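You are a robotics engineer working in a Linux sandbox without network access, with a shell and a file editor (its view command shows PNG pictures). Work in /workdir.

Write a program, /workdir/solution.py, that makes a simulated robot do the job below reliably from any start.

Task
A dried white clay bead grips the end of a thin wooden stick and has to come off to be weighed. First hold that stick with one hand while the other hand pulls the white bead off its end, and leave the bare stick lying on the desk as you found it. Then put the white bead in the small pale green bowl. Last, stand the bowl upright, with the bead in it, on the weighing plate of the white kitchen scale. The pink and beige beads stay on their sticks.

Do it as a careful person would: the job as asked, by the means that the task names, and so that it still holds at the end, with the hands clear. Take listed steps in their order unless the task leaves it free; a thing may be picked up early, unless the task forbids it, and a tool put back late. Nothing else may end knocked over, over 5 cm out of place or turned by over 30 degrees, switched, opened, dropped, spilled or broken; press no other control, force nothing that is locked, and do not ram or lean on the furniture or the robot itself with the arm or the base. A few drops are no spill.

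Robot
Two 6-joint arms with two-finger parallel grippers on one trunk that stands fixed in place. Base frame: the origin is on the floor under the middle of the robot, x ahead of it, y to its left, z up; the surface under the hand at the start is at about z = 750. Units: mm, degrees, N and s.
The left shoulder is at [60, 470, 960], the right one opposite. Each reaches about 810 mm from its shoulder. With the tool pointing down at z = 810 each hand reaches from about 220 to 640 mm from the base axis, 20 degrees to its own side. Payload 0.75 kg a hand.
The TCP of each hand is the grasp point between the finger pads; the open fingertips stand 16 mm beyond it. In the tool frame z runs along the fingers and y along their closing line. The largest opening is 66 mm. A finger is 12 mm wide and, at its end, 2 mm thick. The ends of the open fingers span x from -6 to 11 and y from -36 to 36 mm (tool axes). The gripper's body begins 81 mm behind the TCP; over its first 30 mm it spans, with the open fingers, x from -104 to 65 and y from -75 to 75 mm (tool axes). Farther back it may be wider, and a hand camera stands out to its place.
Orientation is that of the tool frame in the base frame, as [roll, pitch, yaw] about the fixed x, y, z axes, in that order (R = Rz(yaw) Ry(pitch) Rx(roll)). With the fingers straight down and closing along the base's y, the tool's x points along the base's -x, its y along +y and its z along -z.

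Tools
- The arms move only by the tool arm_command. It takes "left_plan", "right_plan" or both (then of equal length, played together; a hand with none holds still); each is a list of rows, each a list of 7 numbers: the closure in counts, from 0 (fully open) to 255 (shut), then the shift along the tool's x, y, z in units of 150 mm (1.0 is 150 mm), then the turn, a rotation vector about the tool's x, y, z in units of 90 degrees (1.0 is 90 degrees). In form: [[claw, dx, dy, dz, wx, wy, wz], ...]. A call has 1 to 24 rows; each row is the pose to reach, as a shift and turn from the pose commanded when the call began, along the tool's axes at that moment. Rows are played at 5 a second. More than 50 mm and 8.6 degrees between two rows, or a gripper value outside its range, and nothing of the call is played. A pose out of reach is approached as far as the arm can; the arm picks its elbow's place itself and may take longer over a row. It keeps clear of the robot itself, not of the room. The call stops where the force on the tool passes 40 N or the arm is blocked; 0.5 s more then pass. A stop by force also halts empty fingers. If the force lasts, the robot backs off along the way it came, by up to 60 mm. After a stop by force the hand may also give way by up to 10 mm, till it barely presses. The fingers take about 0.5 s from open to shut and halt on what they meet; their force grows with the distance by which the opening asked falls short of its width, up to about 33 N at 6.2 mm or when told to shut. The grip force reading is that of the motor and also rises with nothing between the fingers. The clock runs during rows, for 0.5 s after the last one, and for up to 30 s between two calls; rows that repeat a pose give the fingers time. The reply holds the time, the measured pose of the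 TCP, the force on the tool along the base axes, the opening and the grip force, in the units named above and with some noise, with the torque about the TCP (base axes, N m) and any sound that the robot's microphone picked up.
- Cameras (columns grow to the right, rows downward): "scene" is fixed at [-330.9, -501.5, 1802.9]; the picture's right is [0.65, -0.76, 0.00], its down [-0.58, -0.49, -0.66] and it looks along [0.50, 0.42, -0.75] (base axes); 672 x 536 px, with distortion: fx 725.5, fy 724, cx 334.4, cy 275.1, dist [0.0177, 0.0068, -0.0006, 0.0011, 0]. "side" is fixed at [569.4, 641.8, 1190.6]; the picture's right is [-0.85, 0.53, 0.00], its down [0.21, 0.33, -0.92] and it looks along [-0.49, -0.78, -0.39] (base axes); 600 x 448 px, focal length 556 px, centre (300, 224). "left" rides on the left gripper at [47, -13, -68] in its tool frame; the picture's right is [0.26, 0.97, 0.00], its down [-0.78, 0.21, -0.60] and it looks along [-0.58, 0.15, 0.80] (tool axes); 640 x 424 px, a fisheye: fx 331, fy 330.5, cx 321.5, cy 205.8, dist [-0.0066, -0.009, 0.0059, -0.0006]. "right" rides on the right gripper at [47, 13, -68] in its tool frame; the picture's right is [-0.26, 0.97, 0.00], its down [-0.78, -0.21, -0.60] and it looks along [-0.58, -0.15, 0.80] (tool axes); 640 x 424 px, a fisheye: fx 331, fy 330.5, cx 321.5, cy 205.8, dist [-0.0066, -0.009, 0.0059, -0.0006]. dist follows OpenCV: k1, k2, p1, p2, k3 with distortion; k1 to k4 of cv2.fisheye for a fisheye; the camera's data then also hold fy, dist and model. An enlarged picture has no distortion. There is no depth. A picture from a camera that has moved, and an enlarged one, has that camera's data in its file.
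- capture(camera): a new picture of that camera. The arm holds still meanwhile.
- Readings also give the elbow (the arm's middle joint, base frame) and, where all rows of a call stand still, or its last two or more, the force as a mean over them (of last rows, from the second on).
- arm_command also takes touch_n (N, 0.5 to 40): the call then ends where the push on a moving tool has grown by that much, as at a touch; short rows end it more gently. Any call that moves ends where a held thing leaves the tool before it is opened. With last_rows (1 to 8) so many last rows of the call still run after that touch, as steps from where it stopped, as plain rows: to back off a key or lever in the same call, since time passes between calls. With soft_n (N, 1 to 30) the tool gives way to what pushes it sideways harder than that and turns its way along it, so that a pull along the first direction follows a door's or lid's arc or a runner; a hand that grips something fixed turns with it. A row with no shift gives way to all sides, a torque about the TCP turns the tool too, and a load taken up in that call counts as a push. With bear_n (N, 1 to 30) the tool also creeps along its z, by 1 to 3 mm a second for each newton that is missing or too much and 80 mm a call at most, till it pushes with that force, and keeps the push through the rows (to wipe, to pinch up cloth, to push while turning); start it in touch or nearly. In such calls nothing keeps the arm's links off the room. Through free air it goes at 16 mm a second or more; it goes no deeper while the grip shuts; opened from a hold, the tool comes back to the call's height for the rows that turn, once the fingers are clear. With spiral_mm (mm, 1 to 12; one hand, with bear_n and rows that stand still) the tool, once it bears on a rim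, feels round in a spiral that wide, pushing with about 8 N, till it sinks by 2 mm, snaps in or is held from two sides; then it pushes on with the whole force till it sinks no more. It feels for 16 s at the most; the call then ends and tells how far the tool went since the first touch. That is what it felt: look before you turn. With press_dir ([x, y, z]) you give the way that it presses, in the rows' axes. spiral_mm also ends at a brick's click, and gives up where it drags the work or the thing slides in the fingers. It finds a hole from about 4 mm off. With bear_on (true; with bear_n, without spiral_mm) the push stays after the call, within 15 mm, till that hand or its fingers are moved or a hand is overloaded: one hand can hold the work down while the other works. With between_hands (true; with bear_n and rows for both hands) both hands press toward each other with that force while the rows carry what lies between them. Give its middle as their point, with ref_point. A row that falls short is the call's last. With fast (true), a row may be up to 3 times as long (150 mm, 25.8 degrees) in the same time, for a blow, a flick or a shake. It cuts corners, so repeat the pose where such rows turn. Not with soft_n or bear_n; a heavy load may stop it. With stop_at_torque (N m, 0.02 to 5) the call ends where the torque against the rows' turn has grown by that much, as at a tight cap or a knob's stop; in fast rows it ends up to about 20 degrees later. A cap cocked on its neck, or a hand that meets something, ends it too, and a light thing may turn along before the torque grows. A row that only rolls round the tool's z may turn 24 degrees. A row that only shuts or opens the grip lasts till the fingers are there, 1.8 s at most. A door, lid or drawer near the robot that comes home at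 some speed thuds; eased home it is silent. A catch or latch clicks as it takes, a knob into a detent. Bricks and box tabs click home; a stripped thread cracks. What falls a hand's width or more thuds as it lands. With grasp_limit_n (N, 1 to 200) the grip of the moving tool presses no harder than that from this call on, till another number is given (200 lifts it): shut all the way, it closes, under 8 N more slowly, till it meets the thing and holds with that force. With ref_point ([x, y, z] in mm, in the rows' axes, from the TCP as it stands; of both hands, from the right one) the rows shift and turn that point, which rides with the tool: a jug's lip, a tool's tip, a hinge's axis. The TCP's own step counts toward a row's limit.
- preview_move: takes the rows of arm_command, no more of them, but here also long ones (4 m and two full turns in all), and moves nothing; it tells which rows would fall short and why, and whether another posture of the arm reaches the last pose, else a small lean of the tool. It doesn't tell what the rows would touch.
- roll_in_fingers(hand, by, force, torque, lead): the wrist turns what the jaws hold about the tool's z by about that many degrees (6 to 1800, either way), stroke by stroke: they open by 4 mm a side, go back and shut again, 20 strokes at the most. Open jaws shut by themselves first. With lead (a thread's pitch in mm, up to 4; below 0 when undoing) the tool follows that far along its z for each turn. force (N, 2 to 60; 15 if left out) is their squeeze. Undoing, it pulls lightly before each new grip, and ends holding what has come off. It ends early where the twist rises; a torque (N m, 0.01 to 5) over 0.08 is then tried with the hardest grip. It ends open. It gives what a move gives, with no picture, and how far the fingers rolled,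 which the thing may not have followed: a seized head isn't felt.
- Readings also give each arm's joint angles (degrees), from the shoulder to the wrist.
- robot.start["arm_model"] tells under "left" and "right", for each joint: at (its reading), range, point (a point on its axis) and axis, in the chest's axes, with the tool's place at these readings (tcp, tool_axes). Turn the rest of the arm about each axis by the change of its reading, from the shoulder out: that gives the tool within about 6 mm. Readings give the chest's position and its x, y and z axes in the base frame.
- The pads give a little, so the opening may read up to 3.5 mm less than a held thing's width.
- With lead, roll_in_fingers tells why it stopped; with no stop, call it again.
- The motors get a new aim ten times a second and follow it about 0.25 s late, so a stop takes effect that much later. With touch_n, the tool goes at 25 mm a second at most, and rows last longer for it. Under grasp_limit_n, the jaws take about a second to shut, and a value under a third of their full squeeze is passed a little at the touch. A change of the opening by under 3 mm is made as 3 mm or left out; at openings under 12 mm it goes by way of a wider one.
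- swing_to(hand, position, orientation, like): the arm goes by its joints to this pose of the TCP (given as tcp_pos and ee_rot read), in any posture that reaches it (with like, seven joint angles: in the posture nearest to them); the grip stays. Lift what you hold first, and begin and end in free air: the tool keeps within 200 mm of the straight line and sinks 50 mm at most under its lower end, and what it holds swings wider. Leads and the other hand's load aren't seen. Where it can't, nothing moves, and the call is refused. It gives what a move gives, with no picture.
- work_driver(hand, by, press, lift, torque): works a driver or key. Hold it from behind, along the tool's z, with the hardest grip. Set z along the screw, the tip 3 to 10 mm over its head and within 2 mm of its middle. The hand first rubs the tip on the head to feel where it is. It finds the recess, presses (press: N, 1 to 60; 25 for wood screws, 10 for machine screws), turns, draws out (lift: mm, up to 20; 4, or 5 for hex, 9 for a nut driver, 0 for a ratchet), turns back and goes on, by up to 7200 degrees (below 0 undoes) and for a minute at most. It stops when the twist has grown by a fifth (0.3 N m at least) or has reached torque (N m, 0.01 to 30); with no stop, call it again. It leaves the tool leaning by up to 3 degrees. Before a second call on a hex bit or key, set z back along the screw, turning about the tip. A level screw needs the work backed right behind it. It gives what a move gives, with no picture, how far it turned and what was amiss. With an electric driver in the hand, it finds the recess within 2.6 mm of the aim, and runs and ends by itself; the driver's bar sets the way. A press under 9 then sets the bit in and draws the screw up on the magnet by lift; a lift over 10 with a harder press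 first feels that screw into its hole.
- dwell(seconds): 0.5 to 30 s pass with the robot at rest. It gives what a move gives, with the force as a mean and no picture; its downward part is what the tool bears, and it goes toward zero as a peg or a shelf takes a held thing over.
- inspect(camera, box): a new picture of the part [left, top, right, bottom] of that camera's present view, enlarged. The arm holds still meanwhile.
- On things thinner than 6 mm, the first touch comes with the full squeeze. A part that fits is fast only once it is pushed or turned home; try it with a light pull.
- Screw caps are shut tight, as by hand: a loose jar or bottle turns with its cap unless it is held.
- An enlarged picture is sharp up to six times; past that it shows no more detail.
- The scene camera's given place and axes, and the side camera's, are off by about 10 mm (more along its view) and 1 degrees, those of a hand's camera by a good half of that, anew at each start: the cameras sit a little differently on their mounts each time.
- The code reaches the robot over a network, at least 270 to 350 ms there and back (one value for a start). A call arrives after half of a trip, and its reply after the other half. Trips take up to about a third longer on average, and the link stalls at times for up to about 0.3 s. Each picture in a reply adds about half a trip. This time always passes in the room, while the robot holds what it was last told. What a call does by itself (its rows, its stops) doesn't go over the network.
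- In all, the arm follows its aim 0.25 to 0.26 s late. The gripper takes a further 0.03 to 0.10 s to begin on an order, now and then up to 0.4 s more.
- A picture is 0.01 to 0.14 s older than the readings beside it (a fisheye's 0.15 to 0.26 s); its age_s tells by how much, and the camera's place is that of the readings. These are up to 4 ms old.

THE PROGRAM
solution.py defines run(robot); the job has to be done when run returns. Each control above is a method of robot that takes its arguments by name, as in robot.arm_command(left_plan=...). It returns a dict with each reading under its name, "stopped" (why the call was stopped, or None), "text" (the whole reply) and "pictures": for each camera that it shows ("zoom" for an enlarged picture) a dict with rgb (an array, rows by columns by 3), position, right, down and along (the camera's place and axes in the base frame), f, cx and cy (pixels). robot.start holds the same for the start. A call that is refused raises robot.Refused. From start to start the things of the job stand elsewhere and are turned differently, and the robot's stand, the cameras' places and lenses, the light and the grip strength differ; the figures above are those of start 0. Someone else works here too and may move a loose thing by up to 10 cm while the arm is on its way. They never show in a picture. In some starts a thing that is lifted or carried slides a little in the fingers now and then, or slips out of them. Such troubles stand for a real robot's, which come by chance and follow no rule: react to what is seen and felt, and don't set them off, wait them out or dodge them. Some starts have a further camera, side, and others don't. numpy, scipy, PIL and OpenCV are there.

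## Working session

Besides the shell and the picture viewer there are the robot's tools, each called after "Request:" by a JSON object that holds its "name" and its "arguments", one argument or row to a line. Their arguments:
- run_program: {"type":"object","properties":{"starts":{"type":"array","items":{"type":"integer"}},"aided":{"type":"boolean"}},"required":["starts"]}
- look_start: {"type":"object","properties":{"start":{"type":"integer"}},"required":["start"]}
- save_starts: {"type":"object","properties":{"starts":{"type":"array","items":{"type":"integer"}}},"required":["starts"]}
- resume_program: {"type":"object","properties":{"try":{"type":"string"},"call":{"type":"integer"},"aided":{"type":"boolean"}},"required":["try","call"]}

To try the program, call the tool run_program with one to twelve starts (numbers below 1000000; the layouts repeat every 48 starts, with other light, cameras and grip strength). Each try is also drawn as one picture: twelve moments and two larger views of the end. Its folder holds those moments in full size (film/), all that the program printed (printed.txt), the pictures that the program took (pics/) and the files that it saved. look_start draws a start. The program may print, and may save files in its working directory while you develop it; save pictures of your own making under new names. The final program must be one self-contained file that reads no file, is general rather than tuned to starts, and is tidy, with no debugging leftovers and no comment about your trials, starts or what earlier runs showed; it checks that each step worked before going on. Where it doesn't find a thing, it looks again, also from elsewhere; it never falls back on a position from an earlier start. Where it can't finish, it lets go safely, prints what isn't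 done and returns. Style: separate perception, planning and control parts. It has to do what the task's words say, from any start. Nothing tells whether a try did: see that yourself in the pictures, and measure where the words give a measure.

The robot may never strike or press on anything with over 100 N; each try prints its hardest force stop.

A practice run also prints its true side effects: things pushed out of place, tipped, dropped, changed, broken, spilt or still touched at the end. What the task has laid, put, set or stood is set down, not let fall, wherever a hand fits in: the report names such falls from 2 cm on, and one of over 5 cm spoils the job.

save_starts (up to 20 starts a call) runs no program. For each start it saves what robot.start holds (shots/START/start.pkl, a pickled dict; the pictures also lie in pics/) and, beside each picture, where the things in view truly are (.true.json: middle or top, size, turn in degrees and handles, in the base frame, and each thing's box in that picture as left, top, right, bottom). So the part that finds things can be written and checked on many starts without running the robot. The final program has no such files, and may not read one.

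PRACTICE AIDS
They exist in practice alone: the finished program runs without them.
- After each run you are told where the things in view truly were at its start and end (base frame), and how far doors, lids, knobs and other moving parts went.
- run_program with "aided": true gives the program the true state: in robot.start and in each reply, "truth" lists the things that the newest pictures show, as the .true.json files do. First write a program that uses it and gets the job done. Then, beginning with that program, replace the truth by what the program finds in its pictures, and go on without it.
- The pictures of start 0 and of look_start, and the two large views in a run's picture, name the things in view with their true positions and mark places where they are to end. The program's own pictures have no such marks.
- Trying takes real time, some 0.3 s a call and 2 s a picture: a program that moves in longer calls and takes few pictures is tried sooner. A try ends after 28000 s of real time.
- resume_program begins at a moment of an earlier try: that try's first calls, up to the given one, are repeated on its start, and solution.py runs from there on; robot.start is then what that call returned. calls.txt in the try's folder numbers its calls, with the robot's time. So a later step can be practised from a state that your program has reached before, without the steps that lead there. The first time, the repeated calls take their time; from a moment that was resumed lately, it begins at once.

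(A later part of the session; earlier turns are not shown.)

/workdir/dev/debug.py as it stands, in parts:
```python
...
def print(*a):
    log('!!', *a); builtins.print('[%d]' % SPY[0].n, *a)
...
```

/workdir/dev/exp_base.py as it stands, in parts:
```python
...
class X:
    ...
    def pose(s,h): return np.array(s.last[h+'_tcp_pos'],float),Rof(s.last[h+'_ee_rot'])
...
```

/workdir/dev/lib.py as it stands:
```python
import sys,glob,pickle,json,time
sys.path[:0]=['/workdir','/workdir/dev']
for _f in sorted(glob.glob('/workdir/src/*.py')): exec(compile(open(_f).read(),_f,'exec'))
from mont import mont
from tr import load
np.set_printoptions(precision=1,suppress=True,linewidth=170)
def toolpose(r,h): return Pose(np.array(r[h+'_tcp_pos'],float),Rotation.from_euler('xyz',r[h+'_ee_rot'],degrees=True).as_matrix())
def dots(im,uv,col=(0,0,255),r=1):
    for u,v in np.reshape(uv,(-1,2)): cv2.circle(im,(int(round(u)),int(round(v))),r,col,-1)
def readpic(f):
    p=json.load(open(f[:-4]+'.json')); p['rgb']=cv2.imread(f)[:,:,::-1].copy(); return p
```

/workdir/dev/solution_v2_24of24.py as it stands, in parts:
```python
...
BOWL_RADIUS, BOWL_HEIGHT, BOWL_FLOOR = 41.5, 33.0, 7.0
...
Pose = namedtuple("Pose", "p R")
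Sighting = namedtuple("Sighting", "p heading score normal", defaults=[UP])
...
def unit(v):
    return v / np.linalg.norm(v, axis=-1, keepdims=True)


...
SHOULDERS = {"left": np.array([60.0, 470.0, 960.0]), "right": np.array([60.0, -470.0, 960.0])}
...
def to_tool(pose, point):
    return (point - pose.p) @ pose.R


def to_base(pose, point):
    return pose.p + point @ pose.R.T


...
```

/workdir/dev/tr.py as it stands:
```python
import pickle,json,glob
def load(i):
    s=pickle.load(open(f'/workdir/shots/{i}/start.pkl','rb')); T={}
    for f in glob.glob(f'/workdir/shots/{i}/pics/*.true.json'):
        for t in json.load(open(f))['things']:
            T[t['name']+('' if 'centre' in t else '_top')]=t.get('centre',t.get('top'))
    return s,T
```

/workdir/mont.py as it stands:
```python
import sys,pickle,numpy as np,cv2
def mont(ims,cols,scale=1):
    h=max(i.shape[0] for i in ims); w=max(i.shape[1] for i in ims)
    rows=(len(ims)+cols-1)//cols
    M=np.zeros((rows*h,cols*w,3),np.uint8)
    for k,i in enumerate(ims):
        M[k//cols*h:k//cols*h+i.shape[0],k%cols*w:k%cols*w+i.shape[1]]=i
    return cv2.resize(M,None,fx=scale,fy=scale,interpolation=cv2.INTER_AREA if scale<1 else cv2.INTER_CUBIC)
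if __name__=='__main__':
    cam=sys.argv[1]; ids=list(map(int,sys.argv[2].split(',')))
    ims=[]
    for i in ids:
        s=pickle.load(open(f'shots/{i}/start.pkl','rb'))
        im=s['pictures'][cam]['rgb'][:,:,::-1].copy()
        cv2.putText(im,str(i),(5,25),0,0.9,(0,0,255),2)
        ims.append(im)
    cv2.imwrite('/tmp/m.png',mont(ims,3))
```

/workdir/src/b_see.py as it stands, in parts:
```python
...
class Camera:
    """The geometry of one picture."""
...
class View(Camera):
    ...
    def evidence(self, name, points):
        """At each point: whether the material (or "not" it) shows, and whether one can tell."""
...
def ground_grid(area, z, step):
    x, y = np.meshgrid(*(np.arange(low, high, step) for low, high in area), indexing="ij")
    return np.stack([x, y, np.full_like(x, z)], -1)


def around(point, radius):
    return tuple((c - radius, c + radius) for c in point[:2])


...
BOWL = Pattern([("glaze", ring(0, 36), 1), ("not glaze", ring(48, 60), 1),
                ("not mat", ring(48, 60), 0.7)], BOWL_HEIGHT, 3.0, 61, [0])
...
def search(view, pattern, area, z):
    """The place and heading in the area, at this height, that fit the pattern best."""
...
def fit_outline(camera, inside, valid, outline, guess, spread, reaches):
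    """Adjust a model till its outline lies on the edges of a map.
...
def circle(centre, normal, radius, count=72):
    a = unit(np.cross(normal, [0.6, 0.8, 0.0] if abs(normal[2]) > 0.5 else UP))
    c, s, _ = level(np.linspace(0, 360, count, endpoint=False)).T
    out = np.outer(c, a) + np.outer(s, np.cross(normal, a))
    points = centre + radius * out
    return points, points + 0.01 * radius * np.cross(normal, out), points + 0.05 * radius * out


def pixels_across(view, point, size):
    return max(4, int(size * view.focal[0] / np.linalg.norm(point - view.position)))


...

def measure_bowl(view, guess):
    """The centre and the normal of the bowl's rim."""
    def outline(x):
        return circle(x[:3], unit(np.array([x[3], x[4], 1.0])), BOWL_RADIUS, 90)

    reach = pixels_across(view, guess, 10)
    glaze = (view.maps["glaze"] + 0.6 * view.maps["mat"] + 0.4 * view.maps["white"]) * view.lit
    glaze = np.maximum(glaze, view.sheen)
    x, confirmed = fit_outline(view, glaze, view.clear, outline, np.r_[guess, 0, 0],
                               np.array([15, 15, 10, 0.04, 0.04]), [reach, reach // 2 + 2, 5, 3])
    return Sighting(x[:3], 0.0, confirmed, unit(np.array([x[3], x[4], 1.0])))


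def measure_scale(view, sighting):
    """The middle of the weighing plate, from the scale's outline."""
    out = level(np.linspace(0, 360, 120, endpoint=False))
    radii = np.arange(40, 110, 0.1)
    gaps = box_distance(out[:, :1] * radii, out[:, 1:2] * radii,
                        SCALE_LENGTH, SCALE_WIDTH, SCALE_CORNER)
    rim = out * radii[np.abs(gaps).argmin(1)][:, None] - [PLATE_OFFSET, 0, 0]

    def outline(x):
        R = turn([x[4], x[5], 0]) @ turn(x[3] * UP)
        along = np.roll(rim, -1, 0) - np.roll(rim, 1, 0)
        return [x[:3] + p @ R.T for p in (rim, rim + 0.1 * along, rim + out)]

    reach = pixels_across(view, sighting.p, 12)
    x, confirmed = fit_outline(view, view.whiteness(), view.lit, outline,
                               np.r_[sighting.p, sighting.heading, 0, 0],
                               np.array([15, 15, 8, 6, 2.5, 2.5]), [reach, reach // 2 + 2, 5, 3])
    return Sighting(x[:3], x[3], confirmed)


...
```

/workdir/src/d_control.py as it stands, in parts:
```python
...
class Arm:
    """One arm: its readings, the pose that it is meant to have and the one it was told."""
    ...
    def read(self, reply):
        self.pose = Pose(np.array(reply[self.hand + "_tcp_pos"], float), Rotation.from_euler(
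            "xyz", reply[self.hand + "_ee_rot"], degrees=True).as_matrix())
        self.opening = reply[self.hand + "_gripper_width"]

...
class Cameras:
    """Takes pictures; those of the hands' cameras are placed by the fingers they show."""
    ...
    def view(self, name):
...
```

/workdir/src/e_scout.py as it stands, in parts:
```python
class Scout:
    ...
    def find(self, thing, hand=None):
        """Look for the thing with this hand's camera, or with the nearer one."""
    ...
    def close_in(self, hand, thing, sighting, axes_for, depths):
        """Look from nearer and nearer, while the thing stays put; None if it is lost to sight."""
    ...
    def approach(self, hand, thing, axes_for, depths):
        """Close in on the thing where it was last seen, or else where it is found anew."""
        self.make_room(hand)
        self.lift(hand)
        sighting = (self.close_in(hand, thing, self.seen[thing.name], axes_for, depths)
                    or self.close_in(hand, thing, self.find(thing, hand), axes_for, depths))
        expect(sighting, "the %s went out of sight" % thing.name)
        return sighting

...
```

View /tmp/m.png

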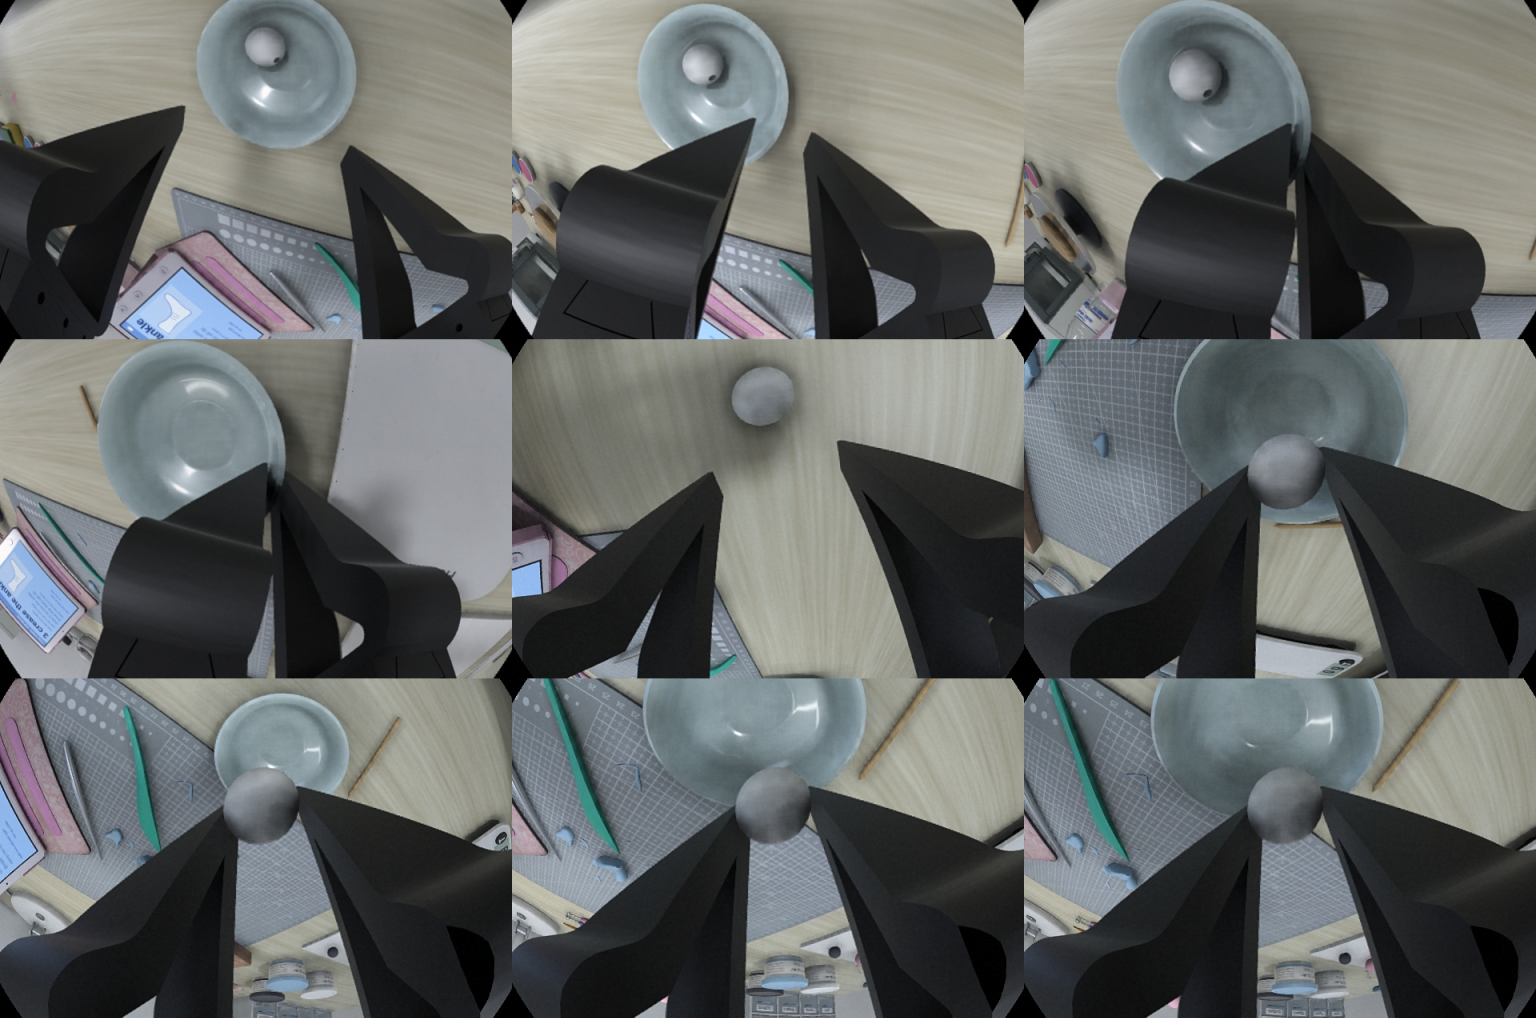

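```bash
cd /workdir; cat > dev/plain.py <<'E'
"""views of a run that has no log: the tool's pose is taken from the camera's"""
exec(open('/workdir/dev/lib.py').read())
cv2.setNumThreads(1)
def plain_views(run,opening=lambda k,c:66,held=lambda k,c:False):
    files=sorted(glob.glob(run+'/pics/*.png'))
    pics={f.split('_')[-1][:-4]:readpic(f) for f in files if f.split('/')[-1].startswith('000')}
    def tool(pic,h):
        s=1 if h=='left' else -1
        A=Rotation.from_matrix(np.array([[0.26*s,0.97,0],[-0.78,0.21*s,-0.6],[-0.58,0.15*s,0.8]]).T).as_matrix()
        c=Camera(pic); R=c.axes@A.T
        return Pose(c.position-R@[47,-13*s,-68],R)
    start={'pictures':pics}
    for h in SHOULDERS:
        p=tool(pics[h],h); start[h+'_tcp_pos']=p.p; start[h+'_ee_rot']=Rotation.from_matrix(p.R).as_euler('xyz',degrees=True); start[h+'_gripper_width']=66
    class R:
        def capture(s,camera): return {'pictures':{camera:s.pic}}
    r=R(); r.start=start; arms={h:Arm(h,start) for h in SHOULDERS}; cams=Cameras(r,arms)
    for f in files:
        k=int(f.split('/')[-1][:3]); c=f.split('_')[-1][:-4]
        if k==0: continue
        r.pic=readpic(f)
        if c in arms:
            a=arms[c]; a.pose=tool(r.pic,c); a.opening=opening(k,c); a.claw=255 if held(k,c) else 0
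        yield k,c,cams.view(c),r.pic,arms
E
cat > /tmp/a.py <<'E'
exec(open('/workdir/dev/plain.py').read())
ims=[]
for k,c,v,pic,arms in plain_views('runs/036_start700593',lambda k,c:20 if k>=208 else 4 if 137<=k<=146 else 66,lambda k,c:k>=208):
    if k in (137,141,144,146,91,96,183,185):
        a=arms[c]; best=max((measure_bowl(v,to_base(a.pose,np.array([3,s*38,-1+12.]))) for s in (-1,1)),key=lambda g:g.score)
        print(k,c,'seat',to_tool(a.pose,best.p),'%.2f'%best.score,best.normal[:2]*57,a.pose.p)
    if 208<=k<=217:
        r=search(v,BOWL,around([375,32],51),783); g=measure_bowl(v,r.p)
        parts=[]
        for name,reg,w in BOWL.parts:
            G=ground_grid(around(r.p,61),783,3.0); m=reg(G[...,0]-r.p[0],G[...,1]-r.p[1]); s,se=v.evidence(name,G); parts.append('%s %.2f/%.2f'%(name,s[m].mean(),se[m].mean()))
        print(k,r.p,'fit %.2f out %.2f'%(r.score,g.score),g.p,parts)
        if k in (208,211,213):
            ims+= [pic['rgb'][:,:,::-1],(np.dstack([v.maps['mat'],v.maps['glaze'],v.maps['white']])*v.lit[...,None]*255).astype(np.uint8)]
    if k>217: break
cv2.imwrite('/tmp/m.png',mont(ims,2,0.8))
E
python3 /tmp/a.py
```

```text
91 right seat [  5.2 -38.2  47.9] 0.66 [ 1.2 -3.8] [ 304.1 -174.5  812.3]
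96 right seat [  4.6 -37.   10.1] 0.61 [-0.3 -2.6] [ 304.3 -181.6  795.9]
137 left seat [  5.1 -36.8  10.4] 0.57 [ 1.4 -0.3] [298.4 -78.8 793.4]
141 left seat [  4.4 -36.6  14.3] 0.61 [-2.7  1. ] [328.1 220.2 795.1]
144 left seat [  4.4 -36.8  14.6] 0.62 [-2.4  0.5] [328.1 220.2 816.1]
146 left seat [  4.4 -36.7  14.4] 0.34 [-2.8  0.4] [325.4 339.7 817.7]
183 left seat [ 5.6 36.5 10.2] 0.44 [-3.  -0.4] [326.6 260.6 816.2]
185 left seat [ 4.1 37.6 17. ] 0.21 [-0.8 -1.3] [343.6   6.5 801.5]
208 [375.  41. 783.] fit 0.40 out 0.16 [373.3  33.7 787. ] ['glaze 0.46/0.56', 'not glaze 0.39/0.44', 'not mat 0.33/0.44']
211 [366.  44. 783.] fit 0.48 out 0.54 [369.5  37.1 790. ] ['glaze 0.55/0.82', 'not glaze 0.55/0.58', 'not mat 0.53/0.58']
213 [381.  41. 783.] fit 0.40 out 0.24 [372.2  35.2 786.4] ['glaze 0.63/0.82', 'not glaze 0.38/0.42', 'not mat 0.31/0.42']
215 [378.  38. 783.] fit 0.41 out 0.23 [372.4  34.6 787. ] ['glaze 0.62/0.79', 'not glaze 0.37/0.41', 'not mat 0.31/0.41']
217 [363.  38. 783.] fit 0.49 out 0.51 [368.8  38.8 789.4] ['glaze 0.73/0.99', 'not glaze 0.52/0.56', 'not mat 0.46/0.56']
```

View /tmp/m.png

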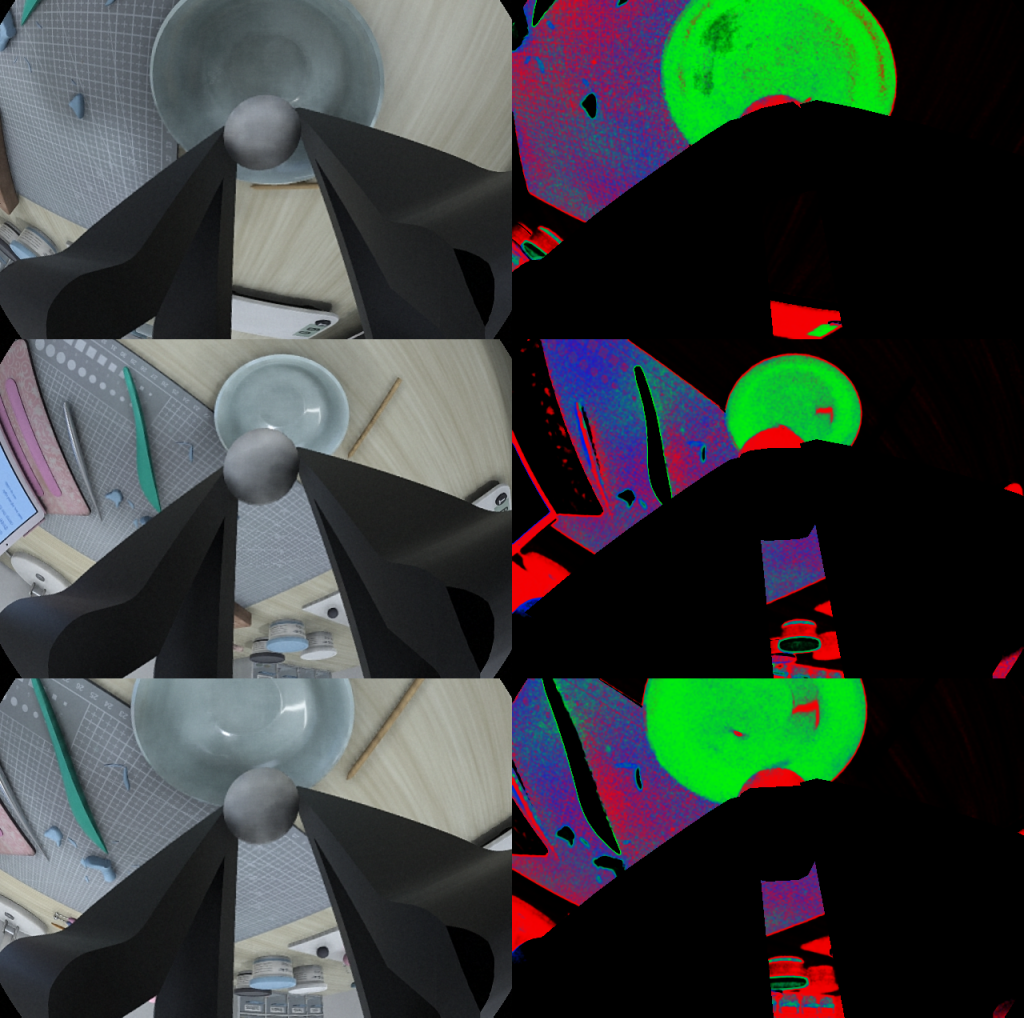

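```bash
cd /workdir; python3 dev/dazzle.py 0 'runs/032* runs/030_start248 runs/030_start52837 runs/033*' > /tmp/before.txt; python3 - <<'E'
import re
p='/workdir/src/b_see.py'; s=open(p).read()
old=s[s.index('def measure_bowl'):s.index('def measure_scale')]
new='''def measure_bowl(view, guess):
    """The centre and the normal of the bowl's rim.

    A lenient map takes in the rim's reflections; a strict one tells the rim from the mat.
    """
    def outline(x):
        return circle(x[:3], unit(np.array([x[3], x[4], 1.0])), BOWL_RADIUS, 90)

    def fit(leniency):
        glaze = view.maps["glaze"] + leniency * (0.6 * view.maps["mat"] + 0.4 * view.maps["white"])
        return fit_outline(view, np.maximum(glaze * view.lit, view.sheen), view.clear, outline,
                           np.r_[guess, 0, 0], np.array([15, 15, 10, 0.04, 0.04]),
                           [reach, reach // 2 + 2, 5, 3])

    reach = pixels_across(view, guess, 10)
    lenient, strict = fit(1.0), fit(0.0)
    x, confirmed = strict if strict[1] > 1.2 * lenient[1] else lenient
    return Sighting(x[:3], 0.0, confirmed, unit(np.array([x[3], x[4], 1.0])))


'''
open(p,'w').write(s.replace(old,new))
p='/workdir/src/e_scout.py'; s=open(p).read()
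old='''        sighting = (self.close_in(hand, thing, self.seen[thing.name], axes_for, depths)
                    or self.close_in(hand, thing, self.find(thing, hand), axes_for, depths))
'''
new='''        sighting = self.close_in(hand, thing, self.seen[thing.name], axes_for, depths)
        for farther in (0.0, 25.0):
            sighting = sighting or self.close_in(hand, thing, self.find(thing, hand), axes_for,
                                                 np.add(depths, farther))
'''
assert old in s; open(p,'w').write(s.replace(old,new))
E
python3 /tmp/a.py; python3 dev/dazzle.py 0 'runs/032* runs/030_start248 runs/030_start52837 runs/033*' -v > /tmp/after.txt; cat /tmp/before.txt; echo; cat /tmp/after.txt
```

```text
91 right seat [  5.2 -38.2  47.9] 0.66 [ 1.2 -3.8] [ 304.1 -174.5  812.3]
96 right seat [  4.6 -37.   10.1] 0.61 [-0.3 -2.6] [ 304.3 -181.6  795.9]
137 left seat [  5.1 -36.8  10.4] 0.57 [ 1.4 -0.3] [298.4 -78.8 793.4]
141 left seat [  4.4 -36.6  14.3] 0.61 [-2.7  1. ] [328.1 220.2 795.1]
144 left seat [  4.4 -36.8  14.6] 0.62 [-2.4  0.5] [328.1 220.2 816.1]
146 left seat [  4.3 -36.7  14.1] 0.62 [-3.5 -0.5] [325.4 339.7 817.7]
183 left seat [ 5.6 36.5 10.2] 0.44 [-3.  -0.4] [326.6 260.6 816.2]
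185 left seat [ 4.4 37.1 11.5] 0.30 [-3.7  0.2] [343.6   6.5 801.5]
208 [375.  41. 783.] fit 0.40 out 0.24 [372.2  34.4 784.9] ['glaze 0.46/0.56', 'not glaze 0.39/0.44', 'not mat 0.33/0.44']
211 [366.  44. 783.] fit 0.48 out 0.54 [369.5  37.1 790. ] ['glaze 0.55/0.82', 'not glaze 0.55/0.58', 'not mat 0.53/0.58']
213 [381.  41. 783.] fit 0.40 out 0.39 [372.   34.8 785.6] ['glaze 0.63/0.82', 'not glaze 0.38/0.42', 'not mat 0.31/0.42']
215 [378.  38. 783.] fit 0.41 out 0.38 [372.4  34.3 786. ] ['glaze 0.62/0.79', 'not glaze 0.37/0.41', 'not mat 0.31/0.41']
217 [363.  38. 783.] fit 0.49 out 0.63 [369.4  39.5 787.2] ['glaze 0.73/0.99', 'not glaze 0.52/0.56', 'not mat 0.46/0.56']
bare stick  far  n 17 miss  0  xy 2.7/ 2.7 z 0.0/ 0.0 >5: 0  fit 0.73 out 0.73 
bare stick  mid  n  2 miss  0  xy 0.7/ 0.7 z 0.0/ 0.0 >5: 0  fit 0.83 out 0.83 
bare stick  near n  1 miss  0  xy 0.5/ 0.7 z 0.0/ 0.0 >5: 0  fit 0.78 out 0.78 
bowl        far  n 79 miss  0  xy 0.1/ 2.2 z 0.1/ 3.1 >5: 0  fit 0.65 out 0.74 fill lost 0/59 false 0
bowl        mid  n 38 miss  0  xy 0.1/ 0.1 z 0.1/ 0.1 >5: 0  fit 0.63 out 0.75 fill lost 0/32 false 0
bowl        near n 80 miss  0  xy 0.1/ 0.6 z 0.0/ 0.3 >5: 0  fit 0.52 out 0.45 
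held        near n104 miss  9  xy 0.1/ 1.6 z 0.1/ 1.0 >5: 0  fit 0.31 out 0.31 
scale       far  n 34 miss  0  xy 0.1/ 0.1 z 0.0/ 0.1 >5: 0  fit 0.53 out 0.74 
scale       mid  n 17 miss  0  xy 0.1/ 0.2 z 0.0/ 0.1 >5: 0  fit 0.67 out 0.55 
stick with  far  n 16 miss  0  xy 0.1/ 0.3 z 0.2/ 0.4 >5: 0  fit 0.77 out 1.00 
stick with  mid  n  5 miss  0  xy 0.0/ 0.1 z 0.1/ 0.1 >5: 0  fit 0.77 out 1.00 
stick with  near n 31 miss  0  xy 0.1/ 0.1 z 0.0/ 0.1 >5: 0  fit 0.78 out 1.00 
white bead  far  n  3 miss  0  xy 0.2/ 0.3 z 0.4/ 0.8 >5: 0  fit 0.65 out 1.00 
white bead  mid  n 13 miss  0  xy 0.0/ 0.1 z 0.1/ 0.1 >5: 0  fit 0.65 out 0.97 
white bead  near n 56 miss  0  xy 0.1/22.6 z 0.0/ 3.1 >5: 1  fit 0.64 out 0.90 

bare stick  far  n 17 miss  0  xy 2.7/ 2.7 z 0.0/ 0.0 >5: 0  fit 0.73 out 0.73 
bare stick  mid  n  2 miss  0  xy 0.7/ 0.7 z 0.0/ 0.0 >5: 0  fit 0.83 out 0.83 
bare stick  near n  1 miss  0  xy 0.5/ 0.7 z 0.0/ 0.0 >5: 0  fit 0.78 out 0.78 
bowl        far  n 79 miss  0  xy 0.1/ 2.2 z 0.2/ 3.4 >5: 0  fit 0.65 out 0.92 fill lost 0/59 false 0
bowl        mid  n 38 miss  0  xy 0.1/ 0.6 z 0.1/ 1.2 >5: 0  fit 0.63 out 0.79 fill lost 0/32 false 0
bowl        near n 80 miss  0  xy 0.1/ 0.9 z 0.0/ 0.7 >5: 0  fit 0.52 out 0.46 
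held        near n104 miss  6  xy 0.1/ 1.3 z 0.1/ 2.0 >5: 0  fit 0.36 out 0.36 
scale       far  n 34 miss  0  xy 0.1/ 0.1 z 0.0/ 0.1 >5: 0  fit 0.53 out 0.74 
scale       mid  n 17 miss  0  xy 0.1/ 0.2 z 0.0/ 0.1 >5: 0  fit 0.67 out 0.55 
stick with  far  n 16 miss  0  xy 0.1/ 0.3 z 0.2/ 0.4 >5: 0  fit 0.77 out 1.00 
stick with  mid  n  5 miss  0  xy 0.0/ 0.1 z 0.1/ 0.1 >5: 0  fit 0.77 out 1.00 
stick with  near n 31 miss  0  xy 0.1/ 0.1 z 0.0/ 0.1 >5: 0  fit 0.78 out 1.00 
white bead  far  n  3 miss  0  xy 0.2/ 0.3 z 0.4/ 0.8 >5: 0  fit 0.65 out 1.00 
white bead  mid  n 13 miss  0  xy 0.0/ 0.1 z 0.1/ 0.1 >5: 0  fit 0.65 out 0.97 
white bead  near n 56 miss  0  xy 0.1/22.6 z 0.0/ 3.1 >5: 1  fit 0.64 out 0.90 
030_start52837 109 held d83 False fit 0.09 out 0.09 [0.2 1.7 4.8]
030_start52837 112 held d100 False fit 0.16 out 0.16 [-0.1  0.   0.1]
030_start52837 114 held d94 False fit 0.18 out 0.18 [-0.   0.2  0.3]
030_start52837 116 held d99 False fit 0.12 out 0.12 [-3.5  3.8  1.8]
032_start296 36 white bead d72 True fit 0.46 out 0.14 [ 10.  -20.3   3.1]
032_start296 83 held d74 False fit 0.11 out 0.11 [-0.1 -0.2  0.6]
032_start296 85 held d74 False fit 0.17 out 0.17 [-0.  -0.2  0.5]
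```

```bash
cd /workdir && ls && cat mk.sh && wc -l src/*.py solution.py && ls dev runs | head -100
```

```text
dev
mk.sh
mont.py
pics
runs
shots
solution.py
src
src_v1
start0
summ.py
#!/bin/bash
# mk.sh [debug]
cd /workdir
if [ "$1" = debug ]; then cat src/*.py dev/debug.py $2 > solution.py; else cat src/*.py > solution.py; fi
python3 -c "import solution" && wc -l solution.py; date
    85 src/a_head.py
   515 src/b_see.py
   214 src/c_plan.py
   166 src/d_control.py
   129 src/e_scout.py
   359 src/f_job.py
  1459 solution.py
  2927 total
dev:
bowls.py
burnt.py
calls.py
dazzle.py
debug.py
dz_base.pkl
dzview.py
exp_base.py
leads3.py
lib.py
loose3.py
margins.py
mkbowls.py
mkfault.py
mkreplay.py
old_tints.pkl
plain.py
replay.py
scan.py
show.py
solution_v2_24of24.py
solution_v3.py
src_v2
t_coarse.py
t_fine.py
t_tint.py
tr.py

runs:
004_start0
005_start0
005_start1
006_start12
006_start15
006_start2
006_start39
006_start7
006_start9
007_start0
008_start0
009_start1
009_start10
009_start11
009_start12
009_start2
009_start3
009_start4
009_start5
009_start6
009_start7
009_start8
009_start9
010_start1
010_start12
010_start2
010_start39
010_start6
010_start7
010_start8
010_start9
011_start13
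011_start14
011_start16
011_start17
011_start18
011_start19
011_start20
011_start21
011_start22
011_start23
011_start24
011_start25
012_start26
012_start27
012_start28
012_start29
012_start30
012_start31
013_start30
014_start30
015_start17
016_start12
016_start16
016_start17
016_start30
016_start32
016_start33
017_start32
017_start34
017_start35
017_start36
017_start37
017_start38
018_start30
019_start17
020_start12
020_start16
020_start32
020_start39
```

```bash
cd /workdir && cat src/a_head.py && sed -n 1,300p src/b_see.py
```

```text
"""Pull the white bead off its stick, put it in the bowl, stand the bowl on the scale.

The file has four parts: perception (pictures to places), planning (places to poses),
control (poses to arm commands) and the job itself. Units: mm, degrees, N; base frame.
"""
from collections import namedtuple

import cv2
import numpy as np
from scipy.optimize import least_squares
from scipy.spatial.transform import Rotation

# The things of the job.
DESK_Z = 750.0
BEAD_RADIUS, BEAD_HALF_LENGTH = 10.5, 11.5
STICK_RADIUS, STICK_LENGTH = 2.0, 79.0
BOWL_RADIUS, BOWL_HEIGHT, BOWL_FLOOR = 41.5, 33.0, 7.0
BOWL_WALL, BOWL_FLARE = 3.0, 18.0
SCALE_LENGTH, SCALE_WIDTH, SCALE_HEIGHT, SCALE_CORNER = 160.0, 120.0, 18.0, 16.0
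PLATE_OFFSET = 18.0

# The robot.
FULL_OPENING = 66.0
TIP_X, TIP_Z = 3.3, 16.0
PLATFORM_FRONT, PLATFORM_TOP = 178.0, 835.0
WORK_AREA = ((170.0, 600.0), (-480.0, 480.0))
DESK_MIDDLE = ((320.0, 600.0), (-480.0, 480.0))

UP = np.array([0.0, 0.0, 1.0])
Pose = namedtuple("Pose", "p R")
Sighting = namedtuple("Sighting", "p heading score normal", defaults=[UP])


class Setback(Exception):
    """A step did not work out; it may be tried again."""


def expect(condition, complaint):
    if not condition:
        raise Setback(complaint)


def unit(v):
    return v / np.linalg.norm(v, axis=-1, keepdims=True)


def level(angle):
    """The horizontal unit vector(s) at this azimuth."""
    a = np.radians(angle)
    return np.stack([np.cos(a), np.sin(a), np.zeros_like(a)], -1)


def azimuth(v):
    return float(np.degrees(np.arctan2(v[1], v[0])))


def wrap(angle):
    return (angle + 180.0) % 360.0 - 180.0


def turn(vector):
    return Rotation.from_rotvec(vector, degrees=True).as_matrix()


def turn_vector(R):
    return Rotation.from_matrix(R).as_rotvec(degrees=True)


def turn_between(a, b):
    return Rotation.align_vectors([b], [a])[0].as_matrix()


def angle_between(a, b):
    return float(np.degrees(np.arccos(np.clip(unit(a) @ unit(b), -1, 1))))


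def span(a, b):
    """Horizontal distance."""
    return float(np.hypot(a[0] - b[0], a[1] - b[1]))


def at_height(p, z):
    return np.array([p[0], p[1], z], float)


# ======================================================================================
# Perception
# ======================================================================================

# A colour is (lightness, blueness, greenness), made from the logarithms of the channels.
TO_COLOUR = np.float32([[1 / 3, -0.5, -1], [1 / 3, -0.5, 1], [1 / 3, 1, 0]])
TO_CHANNELS = np.linalg.inv(TO_COLOUR)
# The materials' colours less the desk's, and how common they are on it.
COLOURS = {"desk": (0, 0, 0), "white": (0, 0.125, 0.03), "glaze": (0, 0.18, 0.12),
           "mat": (0, 0.23, 0.08)}
SHARES = {"desk": 1.0, "white": 0.2, "mat": 0.5}
DISPLAY_COLOUR = (0, 0.11, 0.105)
# How far a burnt-out pixel bears out these statements; it fully agrees with the others.
BLANK_CREDIT = {"desk": 0.7, "glaze": 0.5, "display": 0.3, "wood": 0.0, "not white": 0.8,
                "not glaze": 0.9}
# The colours that the desk itself may have in a camera.
TINTS = np.array([(0, blue, green) for blue in np.arange(-0.46, 0.25, 0.02)
                  for green in np.arange(-0.26, 0.23, 0.02)])


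class Camera:
    """The geometry of one picture."""

    def __init__(self, picture):
        self.position = np.array(picture["position"], float)
        axes = np.array([picture["right"], picture["down"], picture["along"]], float).T
        self.axes = Rotation.from_matrix(axes).as_matrix()
        self.focal = np.array([picture["f"], picture.get("fy", picture["f"])], float)
        self.centre = np.array([picture["cx"], picture["cy"]], float)
        self.fisheye = picture.get("model") == "fisheye"
        self.dist = np.zeros(5)
        given = np.array(picture.get("dist", []), float)[:5]
        self.dist[:len(given)] = given

    def project(self, points):
        x, y, z = np.moveaxis((points - self.position) @ self.axes, -1, 0)
        k = self.dist
        if self.fisheye:
            r = np.hypot(x, y) + 1e-9
            angle = np.minimum(np.arctan2(r, z), 1.5)
            gain = angle * np.polyval([k[3], k[2], k[1], k[0], 1.0], angle ** 2) / r
            x, y = x * gain, y * gain
        else:
            x, y = np.clip([x, y] / np.maximum(z, 1e-3), -1.2, 1.2)
            r2 = x * x + y * y
            gain = np.polyval([k[4], k[1], k[0], 1.0], r2)
            x, y = (x * gain + 2 * k[2] * x * y + k[3] * (r2 + 2 * x * x),
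                    y * gain + 2 * k[3] * x * y + k[2] * (r2 + 2 * y * y))
        return np.stack([x, y], -1) * self.focal + self.centre

    def along_ray(self, point, z):
        """The point at this height that the picture shows in the same place."""
        return self.position + (point - self.position) * (
            (z - self.position[2]) / (point[2] - self.position[2]))


def sample(image, pixels):
    """The image's values at these pixels; zero outside it."""
    grid = pixels.astype(np.float32).reshape(len(pixels), -1, 2)
    return cv2.remap(image, grid, None, cv2.INTER_LINEAR).reshape(pixels.shape[:-1])


def log_channels(picture):
    return np.log(cv2.GaussianBlur(picture["rgb"].astype(np.float32), (0, 0), 0.8) + 4)


def ramp(value, low, high):
    return np.clip((value - low) / (high - low), 0, 1)


def clipping(log):
    """How surely these channel values have reached the top of the camera's range."""
    return ramp(log, *np.log(np.float32([249, 255])))


def deviation(log, clipped, colour):
    """Lightness, blueness and greenness beyond this colour's.

    A clipped channel may be brighter than it reads, and is taken to be as bright as suits.
    """
    rest = log - np.float32(colour) @ TO_CHANNELS
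    top = np.maximum(np.maximum(rest[..., :1], rest[..., 1:2]), rest[..., 2:])
    return (rest + clipped * (top - rest)) @ TO_COLOUR


def likeness(log, clipped, colour):
    _, blue, green = np.moveaxis(deviation(log, clipped, colour), -1, 0)
    return np.exp(-(blue ** 2 + (1.5 * green) ** 2) / 0.004)


def ground_samples(camera, log, area):
    """The brighter ones among the pixels that show this part of the desk's plane."""
    columns, rows = camera.project(ground_grid(area, DESK_Z, 5.0)).reshape(-1, 2).astype(int).T
    seen = (columns > 0) & (columns < log.shape[1]) & (rows > 0) & (rows < log.shape[0])
    values = log[rows[seen], columns[seen]] if seen.sum() > 200 else log[::4, ::4].reshape(-1, 3)
    light = values.mean(1)
    return values[light > np.percentile(light, 90) - 0.55]


def tint_merits(values):
    """For each of the TINTS: how well the materials explain these pixels if the desk has it."""
    some = values[::len(values) // 300 + 1]
    explained = sum(share * likeness(some, clipping(some), TINTS[:, None] + COLOURS[name])
                    for name, share in SHARES.items())
    return np.log(explained + 0.02).mean(1) * len(values)


def desk_colour(values, tint):
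    """The middle one of the colours near this tint."""
    for _ in range(3):
        off = deviation(values, clipping(values), tint)
        gap = np.hypot(off[:, 1], off[:, 2])
        tint = tint + np.median(off[gap <= max(0.05, gap.min())], 0)
    return np.float32(tint)


def local_mean(image, mask):
    """At each pixel, the mean of the marked pixels in a wide neighbourhood."""
    small = cv2.resize(np.dstack([image * mask[..., None], mask]), None, fx=0.125, fy=0.125,
                       interpolation=cv2.INTER_AREA)
    sums = cv2.resize(cv2.GaussianBlur(small, (0, 0), 4), mask.shape[::-1])
    return sums[..., :-1] / (sums[..., -1:] + 0.05)


class View(Camera):
    """A picture, with each pixel's likeness (0 to 1) to the materials of the job.

    `clear` marks the pixels that nothing known hides, `lit` the bright ones among them.
    `blank` marks the burnt-out pixels, which may be of any material, and `sheen` also
    those that are nearly so.
    """

    def __init__(self, picture, tint, shift=np.zeros(3)):
        super().__init__(picture)
        self.position = self.position + shift
        log = log_channels(picture)
        clipped = clipping(log)
        self.blank = clipped.min(2)
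        self.sheen = 1 - np.sqrt(ramp(256 - np.exp(log.min(2)), 0, 30))

        desk = desk_colour(ground_samples(self, log, WORK_AREA), tint)
        off = deviation(log, clipped, desk)
        bare = (off[..., 0] > -0.7) & (np.hypot(off[..., 1], off[..., 2]) < 0.06)
        log = log - (desk + local_mean(off, bare)) @ TO_CHANNELS
        colour = log @ TO_COLOUR
        light, blue, green = np.moveaxis(colour - local_mean(colour, bare), -1, 0)

        votes = {name: likeness(log, clipped, colour) for name, colour in COLOURS.items()}
        total = sum(votes.values()) + 0.01
        self.maps = {name: (1 - self.blank) * vote / total for name, vote in votes.items()}
        self.maps["display"] = (1 - self.blank) * likeness(log, clipped, DISPLAY_COLOUR)
        self.maps["wood"] = ramp(-blue, 0.06, 0.22)
        self.paleness = light - 3.5 * green
        self.lit = ramp(light, -0.9, -0.7)
        self.clear = np.ones_like(self.lit)

    def whiteness(self):
        """A map that falls at a white thing's edge, whichever side of it is burnt out."""
        shaded = cv2.morphologyEx(self.maps["white"], cv2.MORPH_OPEN, np.ones((3, 3)))
        return np.minimum(self.maps["white"] + self.sheen, 1) + 0.7 * shaded

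    def hide(self, points):
        """Leave out the part of the picture that a thing with these corners covers."""
        hull = cv2.convexHull(self.project(points).round().astype(np.int32))
        for mask in (self.lit, self.clear):
            cv2.fillConvexPoly(mask, hull, 0.0)

    def evidence(self, name, points):
        """At each point: whether the material (or "not" it) shows, and whether one can tell."""
        shows, seen = self.maps[name.split()[-1]] * self.lit, self.lit
        if name.startswith("not "):
            shows, seen = self.clear - shows - self.blank * self.lit, self.clear
        shows = shows + BLANK_CREDIT.get(name, 1.0) * self.blank * self.lit
        pixels = self.project(points)
        return sample(shows, pixels), sample(seen, pixels)


def ground_grid(area, z, step):
    x, y = np.meshgrid(*(np.arange(low, high, step) for low, high in area), indexing="ij")
    return np.stack([x, y, np.full_like(x, z)], -1)


def around(point, radius):
    return tuple((c - radius, c + radius) for c in point[:2])


def box_distance(u, v, length, width, corner):
    """Signed distance from a rectangle with rounded corners."""
    a, b = np.abs(u) - length / 2 + corner, np.abs(v) - width / 2 + corner
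    return np.hypot(np.maximum(a, 0), np.maximum(b, 0)) + np.minimum(np.maximum(a, b), 0) - corner


def scale_distance(u, v):
    return box_distance(u + PLATE_OFFSET, v, SCALE_LENGTH, SCALE_WIDTH, SCALE_CORNER)


def ring(inner, outer):
    return lambda u, v: (np.hypot(u, v) >= inner) & (np.hypot(u, v) <= outer)


def strip(start, end, inner, outer):
    return lambda u, v: (u >= start) & (u <= end) & (np.abs(v) >= inner) & (np.abs(v) <= outer)


# What a thing looks like from above: which material shows in which region (u along the
# thing's heading, v across) and how much that counts; then the height at which it is
# seen, the grid step, the pattern's radius and the headings to try.
Pattern = namedtuple("Pattern", "parts height step size headings")
BEAD_IN_AIR = Pattern([("white", ring(0, 8), 1), ("not white", ring(16, 22), 1),
                       ("not white", ring(17, 28), 1), ("not mat", ring(16, 22), 0.5),
                       ("wood", strip(12, 18, 0, 2), 0.3)], BEAD_RADIUS, 1.5, 29, [75, 90, 105])
BEAD_ON_DESK = Pattern([("white", ring(0, 8), 1), ("not white", ring(16, 22), 1),
                        ("desk", ring(16, 40), 0.7)], BEAD_RADIUS, 1.5, 41, [0])
BEAD_ON_STICK = Pattern([("white", ring(0, 8), 1), ("not white", ring(16, 22), 1),
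                         ("wood", strip(20, 65, 0, 1.6), 0.8), ("desk", strip(0, 65, 16, 22), 0.7),
                         ("not wood", strip(20, 65, 7, 12), 1)],
                        BEAD_RADIUS - 1, 1.5, 69, range(0, 360, 4))
BARE_STICK = Pattern([("wood", strip(-36, 36, 0, 1.6), 1), ("desk", strip(-36, 36, 7, 13), 1),
                      ("not wood", lambda u, v: strip(45, 55, 0, 2)(np.abs(u), v), 1)],
                     STICK_RADIUS, 1.5, 56, range(0, 180, 3))
BOWL = Pattern([("glaze", ring(0, 36), 1), ("not glaze", ring(48, 60), 1),
                ("not mat", ring(48, 60), 0.7)], BOWL_HEIGHT, 3.0, 61, [0])
SCALE = Pattern([("white", lambda u, v: (scale_distance(u, v) < -6) & (u > -60), 1),
                 ("white", lambda u, v: (np.abs(scale_distance(u, v) + 9) < 5) & (u > -60), 1),
                 ("not white", lambda u, v: np.abs(scale_distance(u, v) - 13) < 7, 1),
                 ("desk", lambda u, v: np.abs(scale_distance(u, v) - 13) < 7, 0.6),
                 ("display", lambda u, v: strip(-90, -70, 0, 30)(u, v - 4), 0.7)],
                SCALE_HEIGHT, 4.0, 135, range(0, 360, 6))


def search(view, pattern, area, z):
    """The place and heading in the area, at this height, that fit the pattern best."""
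    half = int(pattern.size / pattern.step) + 1
    margin = half * pattern.step
    grid = ground_grid([(low - margin, high + margin) for low, high in area], z, pattern.step)
    layers = [view.evidence(name, grid) for name, _, _ in pattern.parts]
    x, y = (np.indices((2 * half + 1,) * 2) - half) * pattern.step
    best = Sighting(grid[0, 0], 0.0, -1.0)
    for heading in pattern.headings:
        c, s, _ = level(heading)
        score = 1.0
        for layer, (_, region, weight) in zip(layers, pattern.parts):
            mask = region(c * x + s * y, c * y - s * x).astype(np.float32)
            shows, seen = (cv2.matchTemplate(m, mask / mask.sum(), cv2.TM_CCORR) for m in layer)
            score = score * (1 - weight + weight * shows / np.maximum(0.4, 0.85 * seen + 0.15))
        i, j = np.unravel_index(score.argmax(), score.shape)
        if score[i, j] > best.score:
            best = Sighting(grid[i + half, j + half], float(heading), float(score[i, j]))
    return best


def trace_edges(inside, valid, pixels, normals, reach):
    """Along each outward normal: how far off the map falls most steeply, and if clearly."""
    width = 3
    steps = np.arange(-reach - width, reach + width + 1.0)
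    lines = pixels[:, None] + steps[:, None] * normals[:, None]
    kernel = np.float32([[1] * width + [0] + [-1] * width]) / width
    fall = cv2.filter2D(sample(inside, lines), -1, kernel)
    fall *= cv2.erode(sample(valid, lines), np.ones((1, 2 * width + 1))) > 0.5
    fall, steps = fall[:, width:-width], steps[width:-width]
    peak = (fall * (1 - 0.3 * np.abs(steps) / reach)).argmax(1)
    weight = np.maximum(fall, 0) ** 2 * (np.abs(steps - steps[peak][:, None]) <= 2) + 1e-9
    return weight @ steps / weight.sum(1), fall[np.arange(len(peak)), peak] > 0.4


def fit_outline(camera, inside, valid, outline, guess, spread, reaches):
    """Adjust a model till its outline lies on the edges of a map.

    outline(parameters) gives points of the outline, points a little further along it and
    points a little outside it. Returns the parameters and the part of the outline that
    was confirmed.
    """
    guess = np.array(guess, float)
    parameters, confirmed = guess, 0.0
    for reach in reaches:
        pixels, ahead, outside = (camera.project(p) for p in outline(parameters))
        normals = unit(ahead - pixels)[:, ::-1] * [1, -1]
        normals *= np.sign(((outside - pixels) * normals).sum(1))[:, None]
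        offsets, clear = trace_edges(inside, valid, pixels, normals, reach)
        if clear.sum() < 6:
            return parameters, 0.0
        edges = pixels + offsets[:, None] * normals

        def misses(x):
            return ((camera.project(outline(x)[0]) - edges) * normals).sum(1)[clear]

        def residuals(x):
            miss = misses(x)
            return np.r_[miss / np.hypot(1, miss / tolerance) ** 0.8, (x - guess) / spread]

        tolerance = max(1.0, reach / 5)
        parameters = least_squares(residuals, parameters).x
        confirmed = float((np.abs(misses(parameters)) < 2).sum() / len(clear))
    return parameters, confirmed


def circle(centre, normal, radius, count=72):
    a = unit(np.cross(normal, [0.6, 0.8, 0.0] if abs(normal[2]) > 0.5 else UP))
    c, s, _ = level(np.linspace(0, 360, count, endpoint=False)).T
    out = np.outer(c, a) + np.outer(s, np.cross(normal, a))
```

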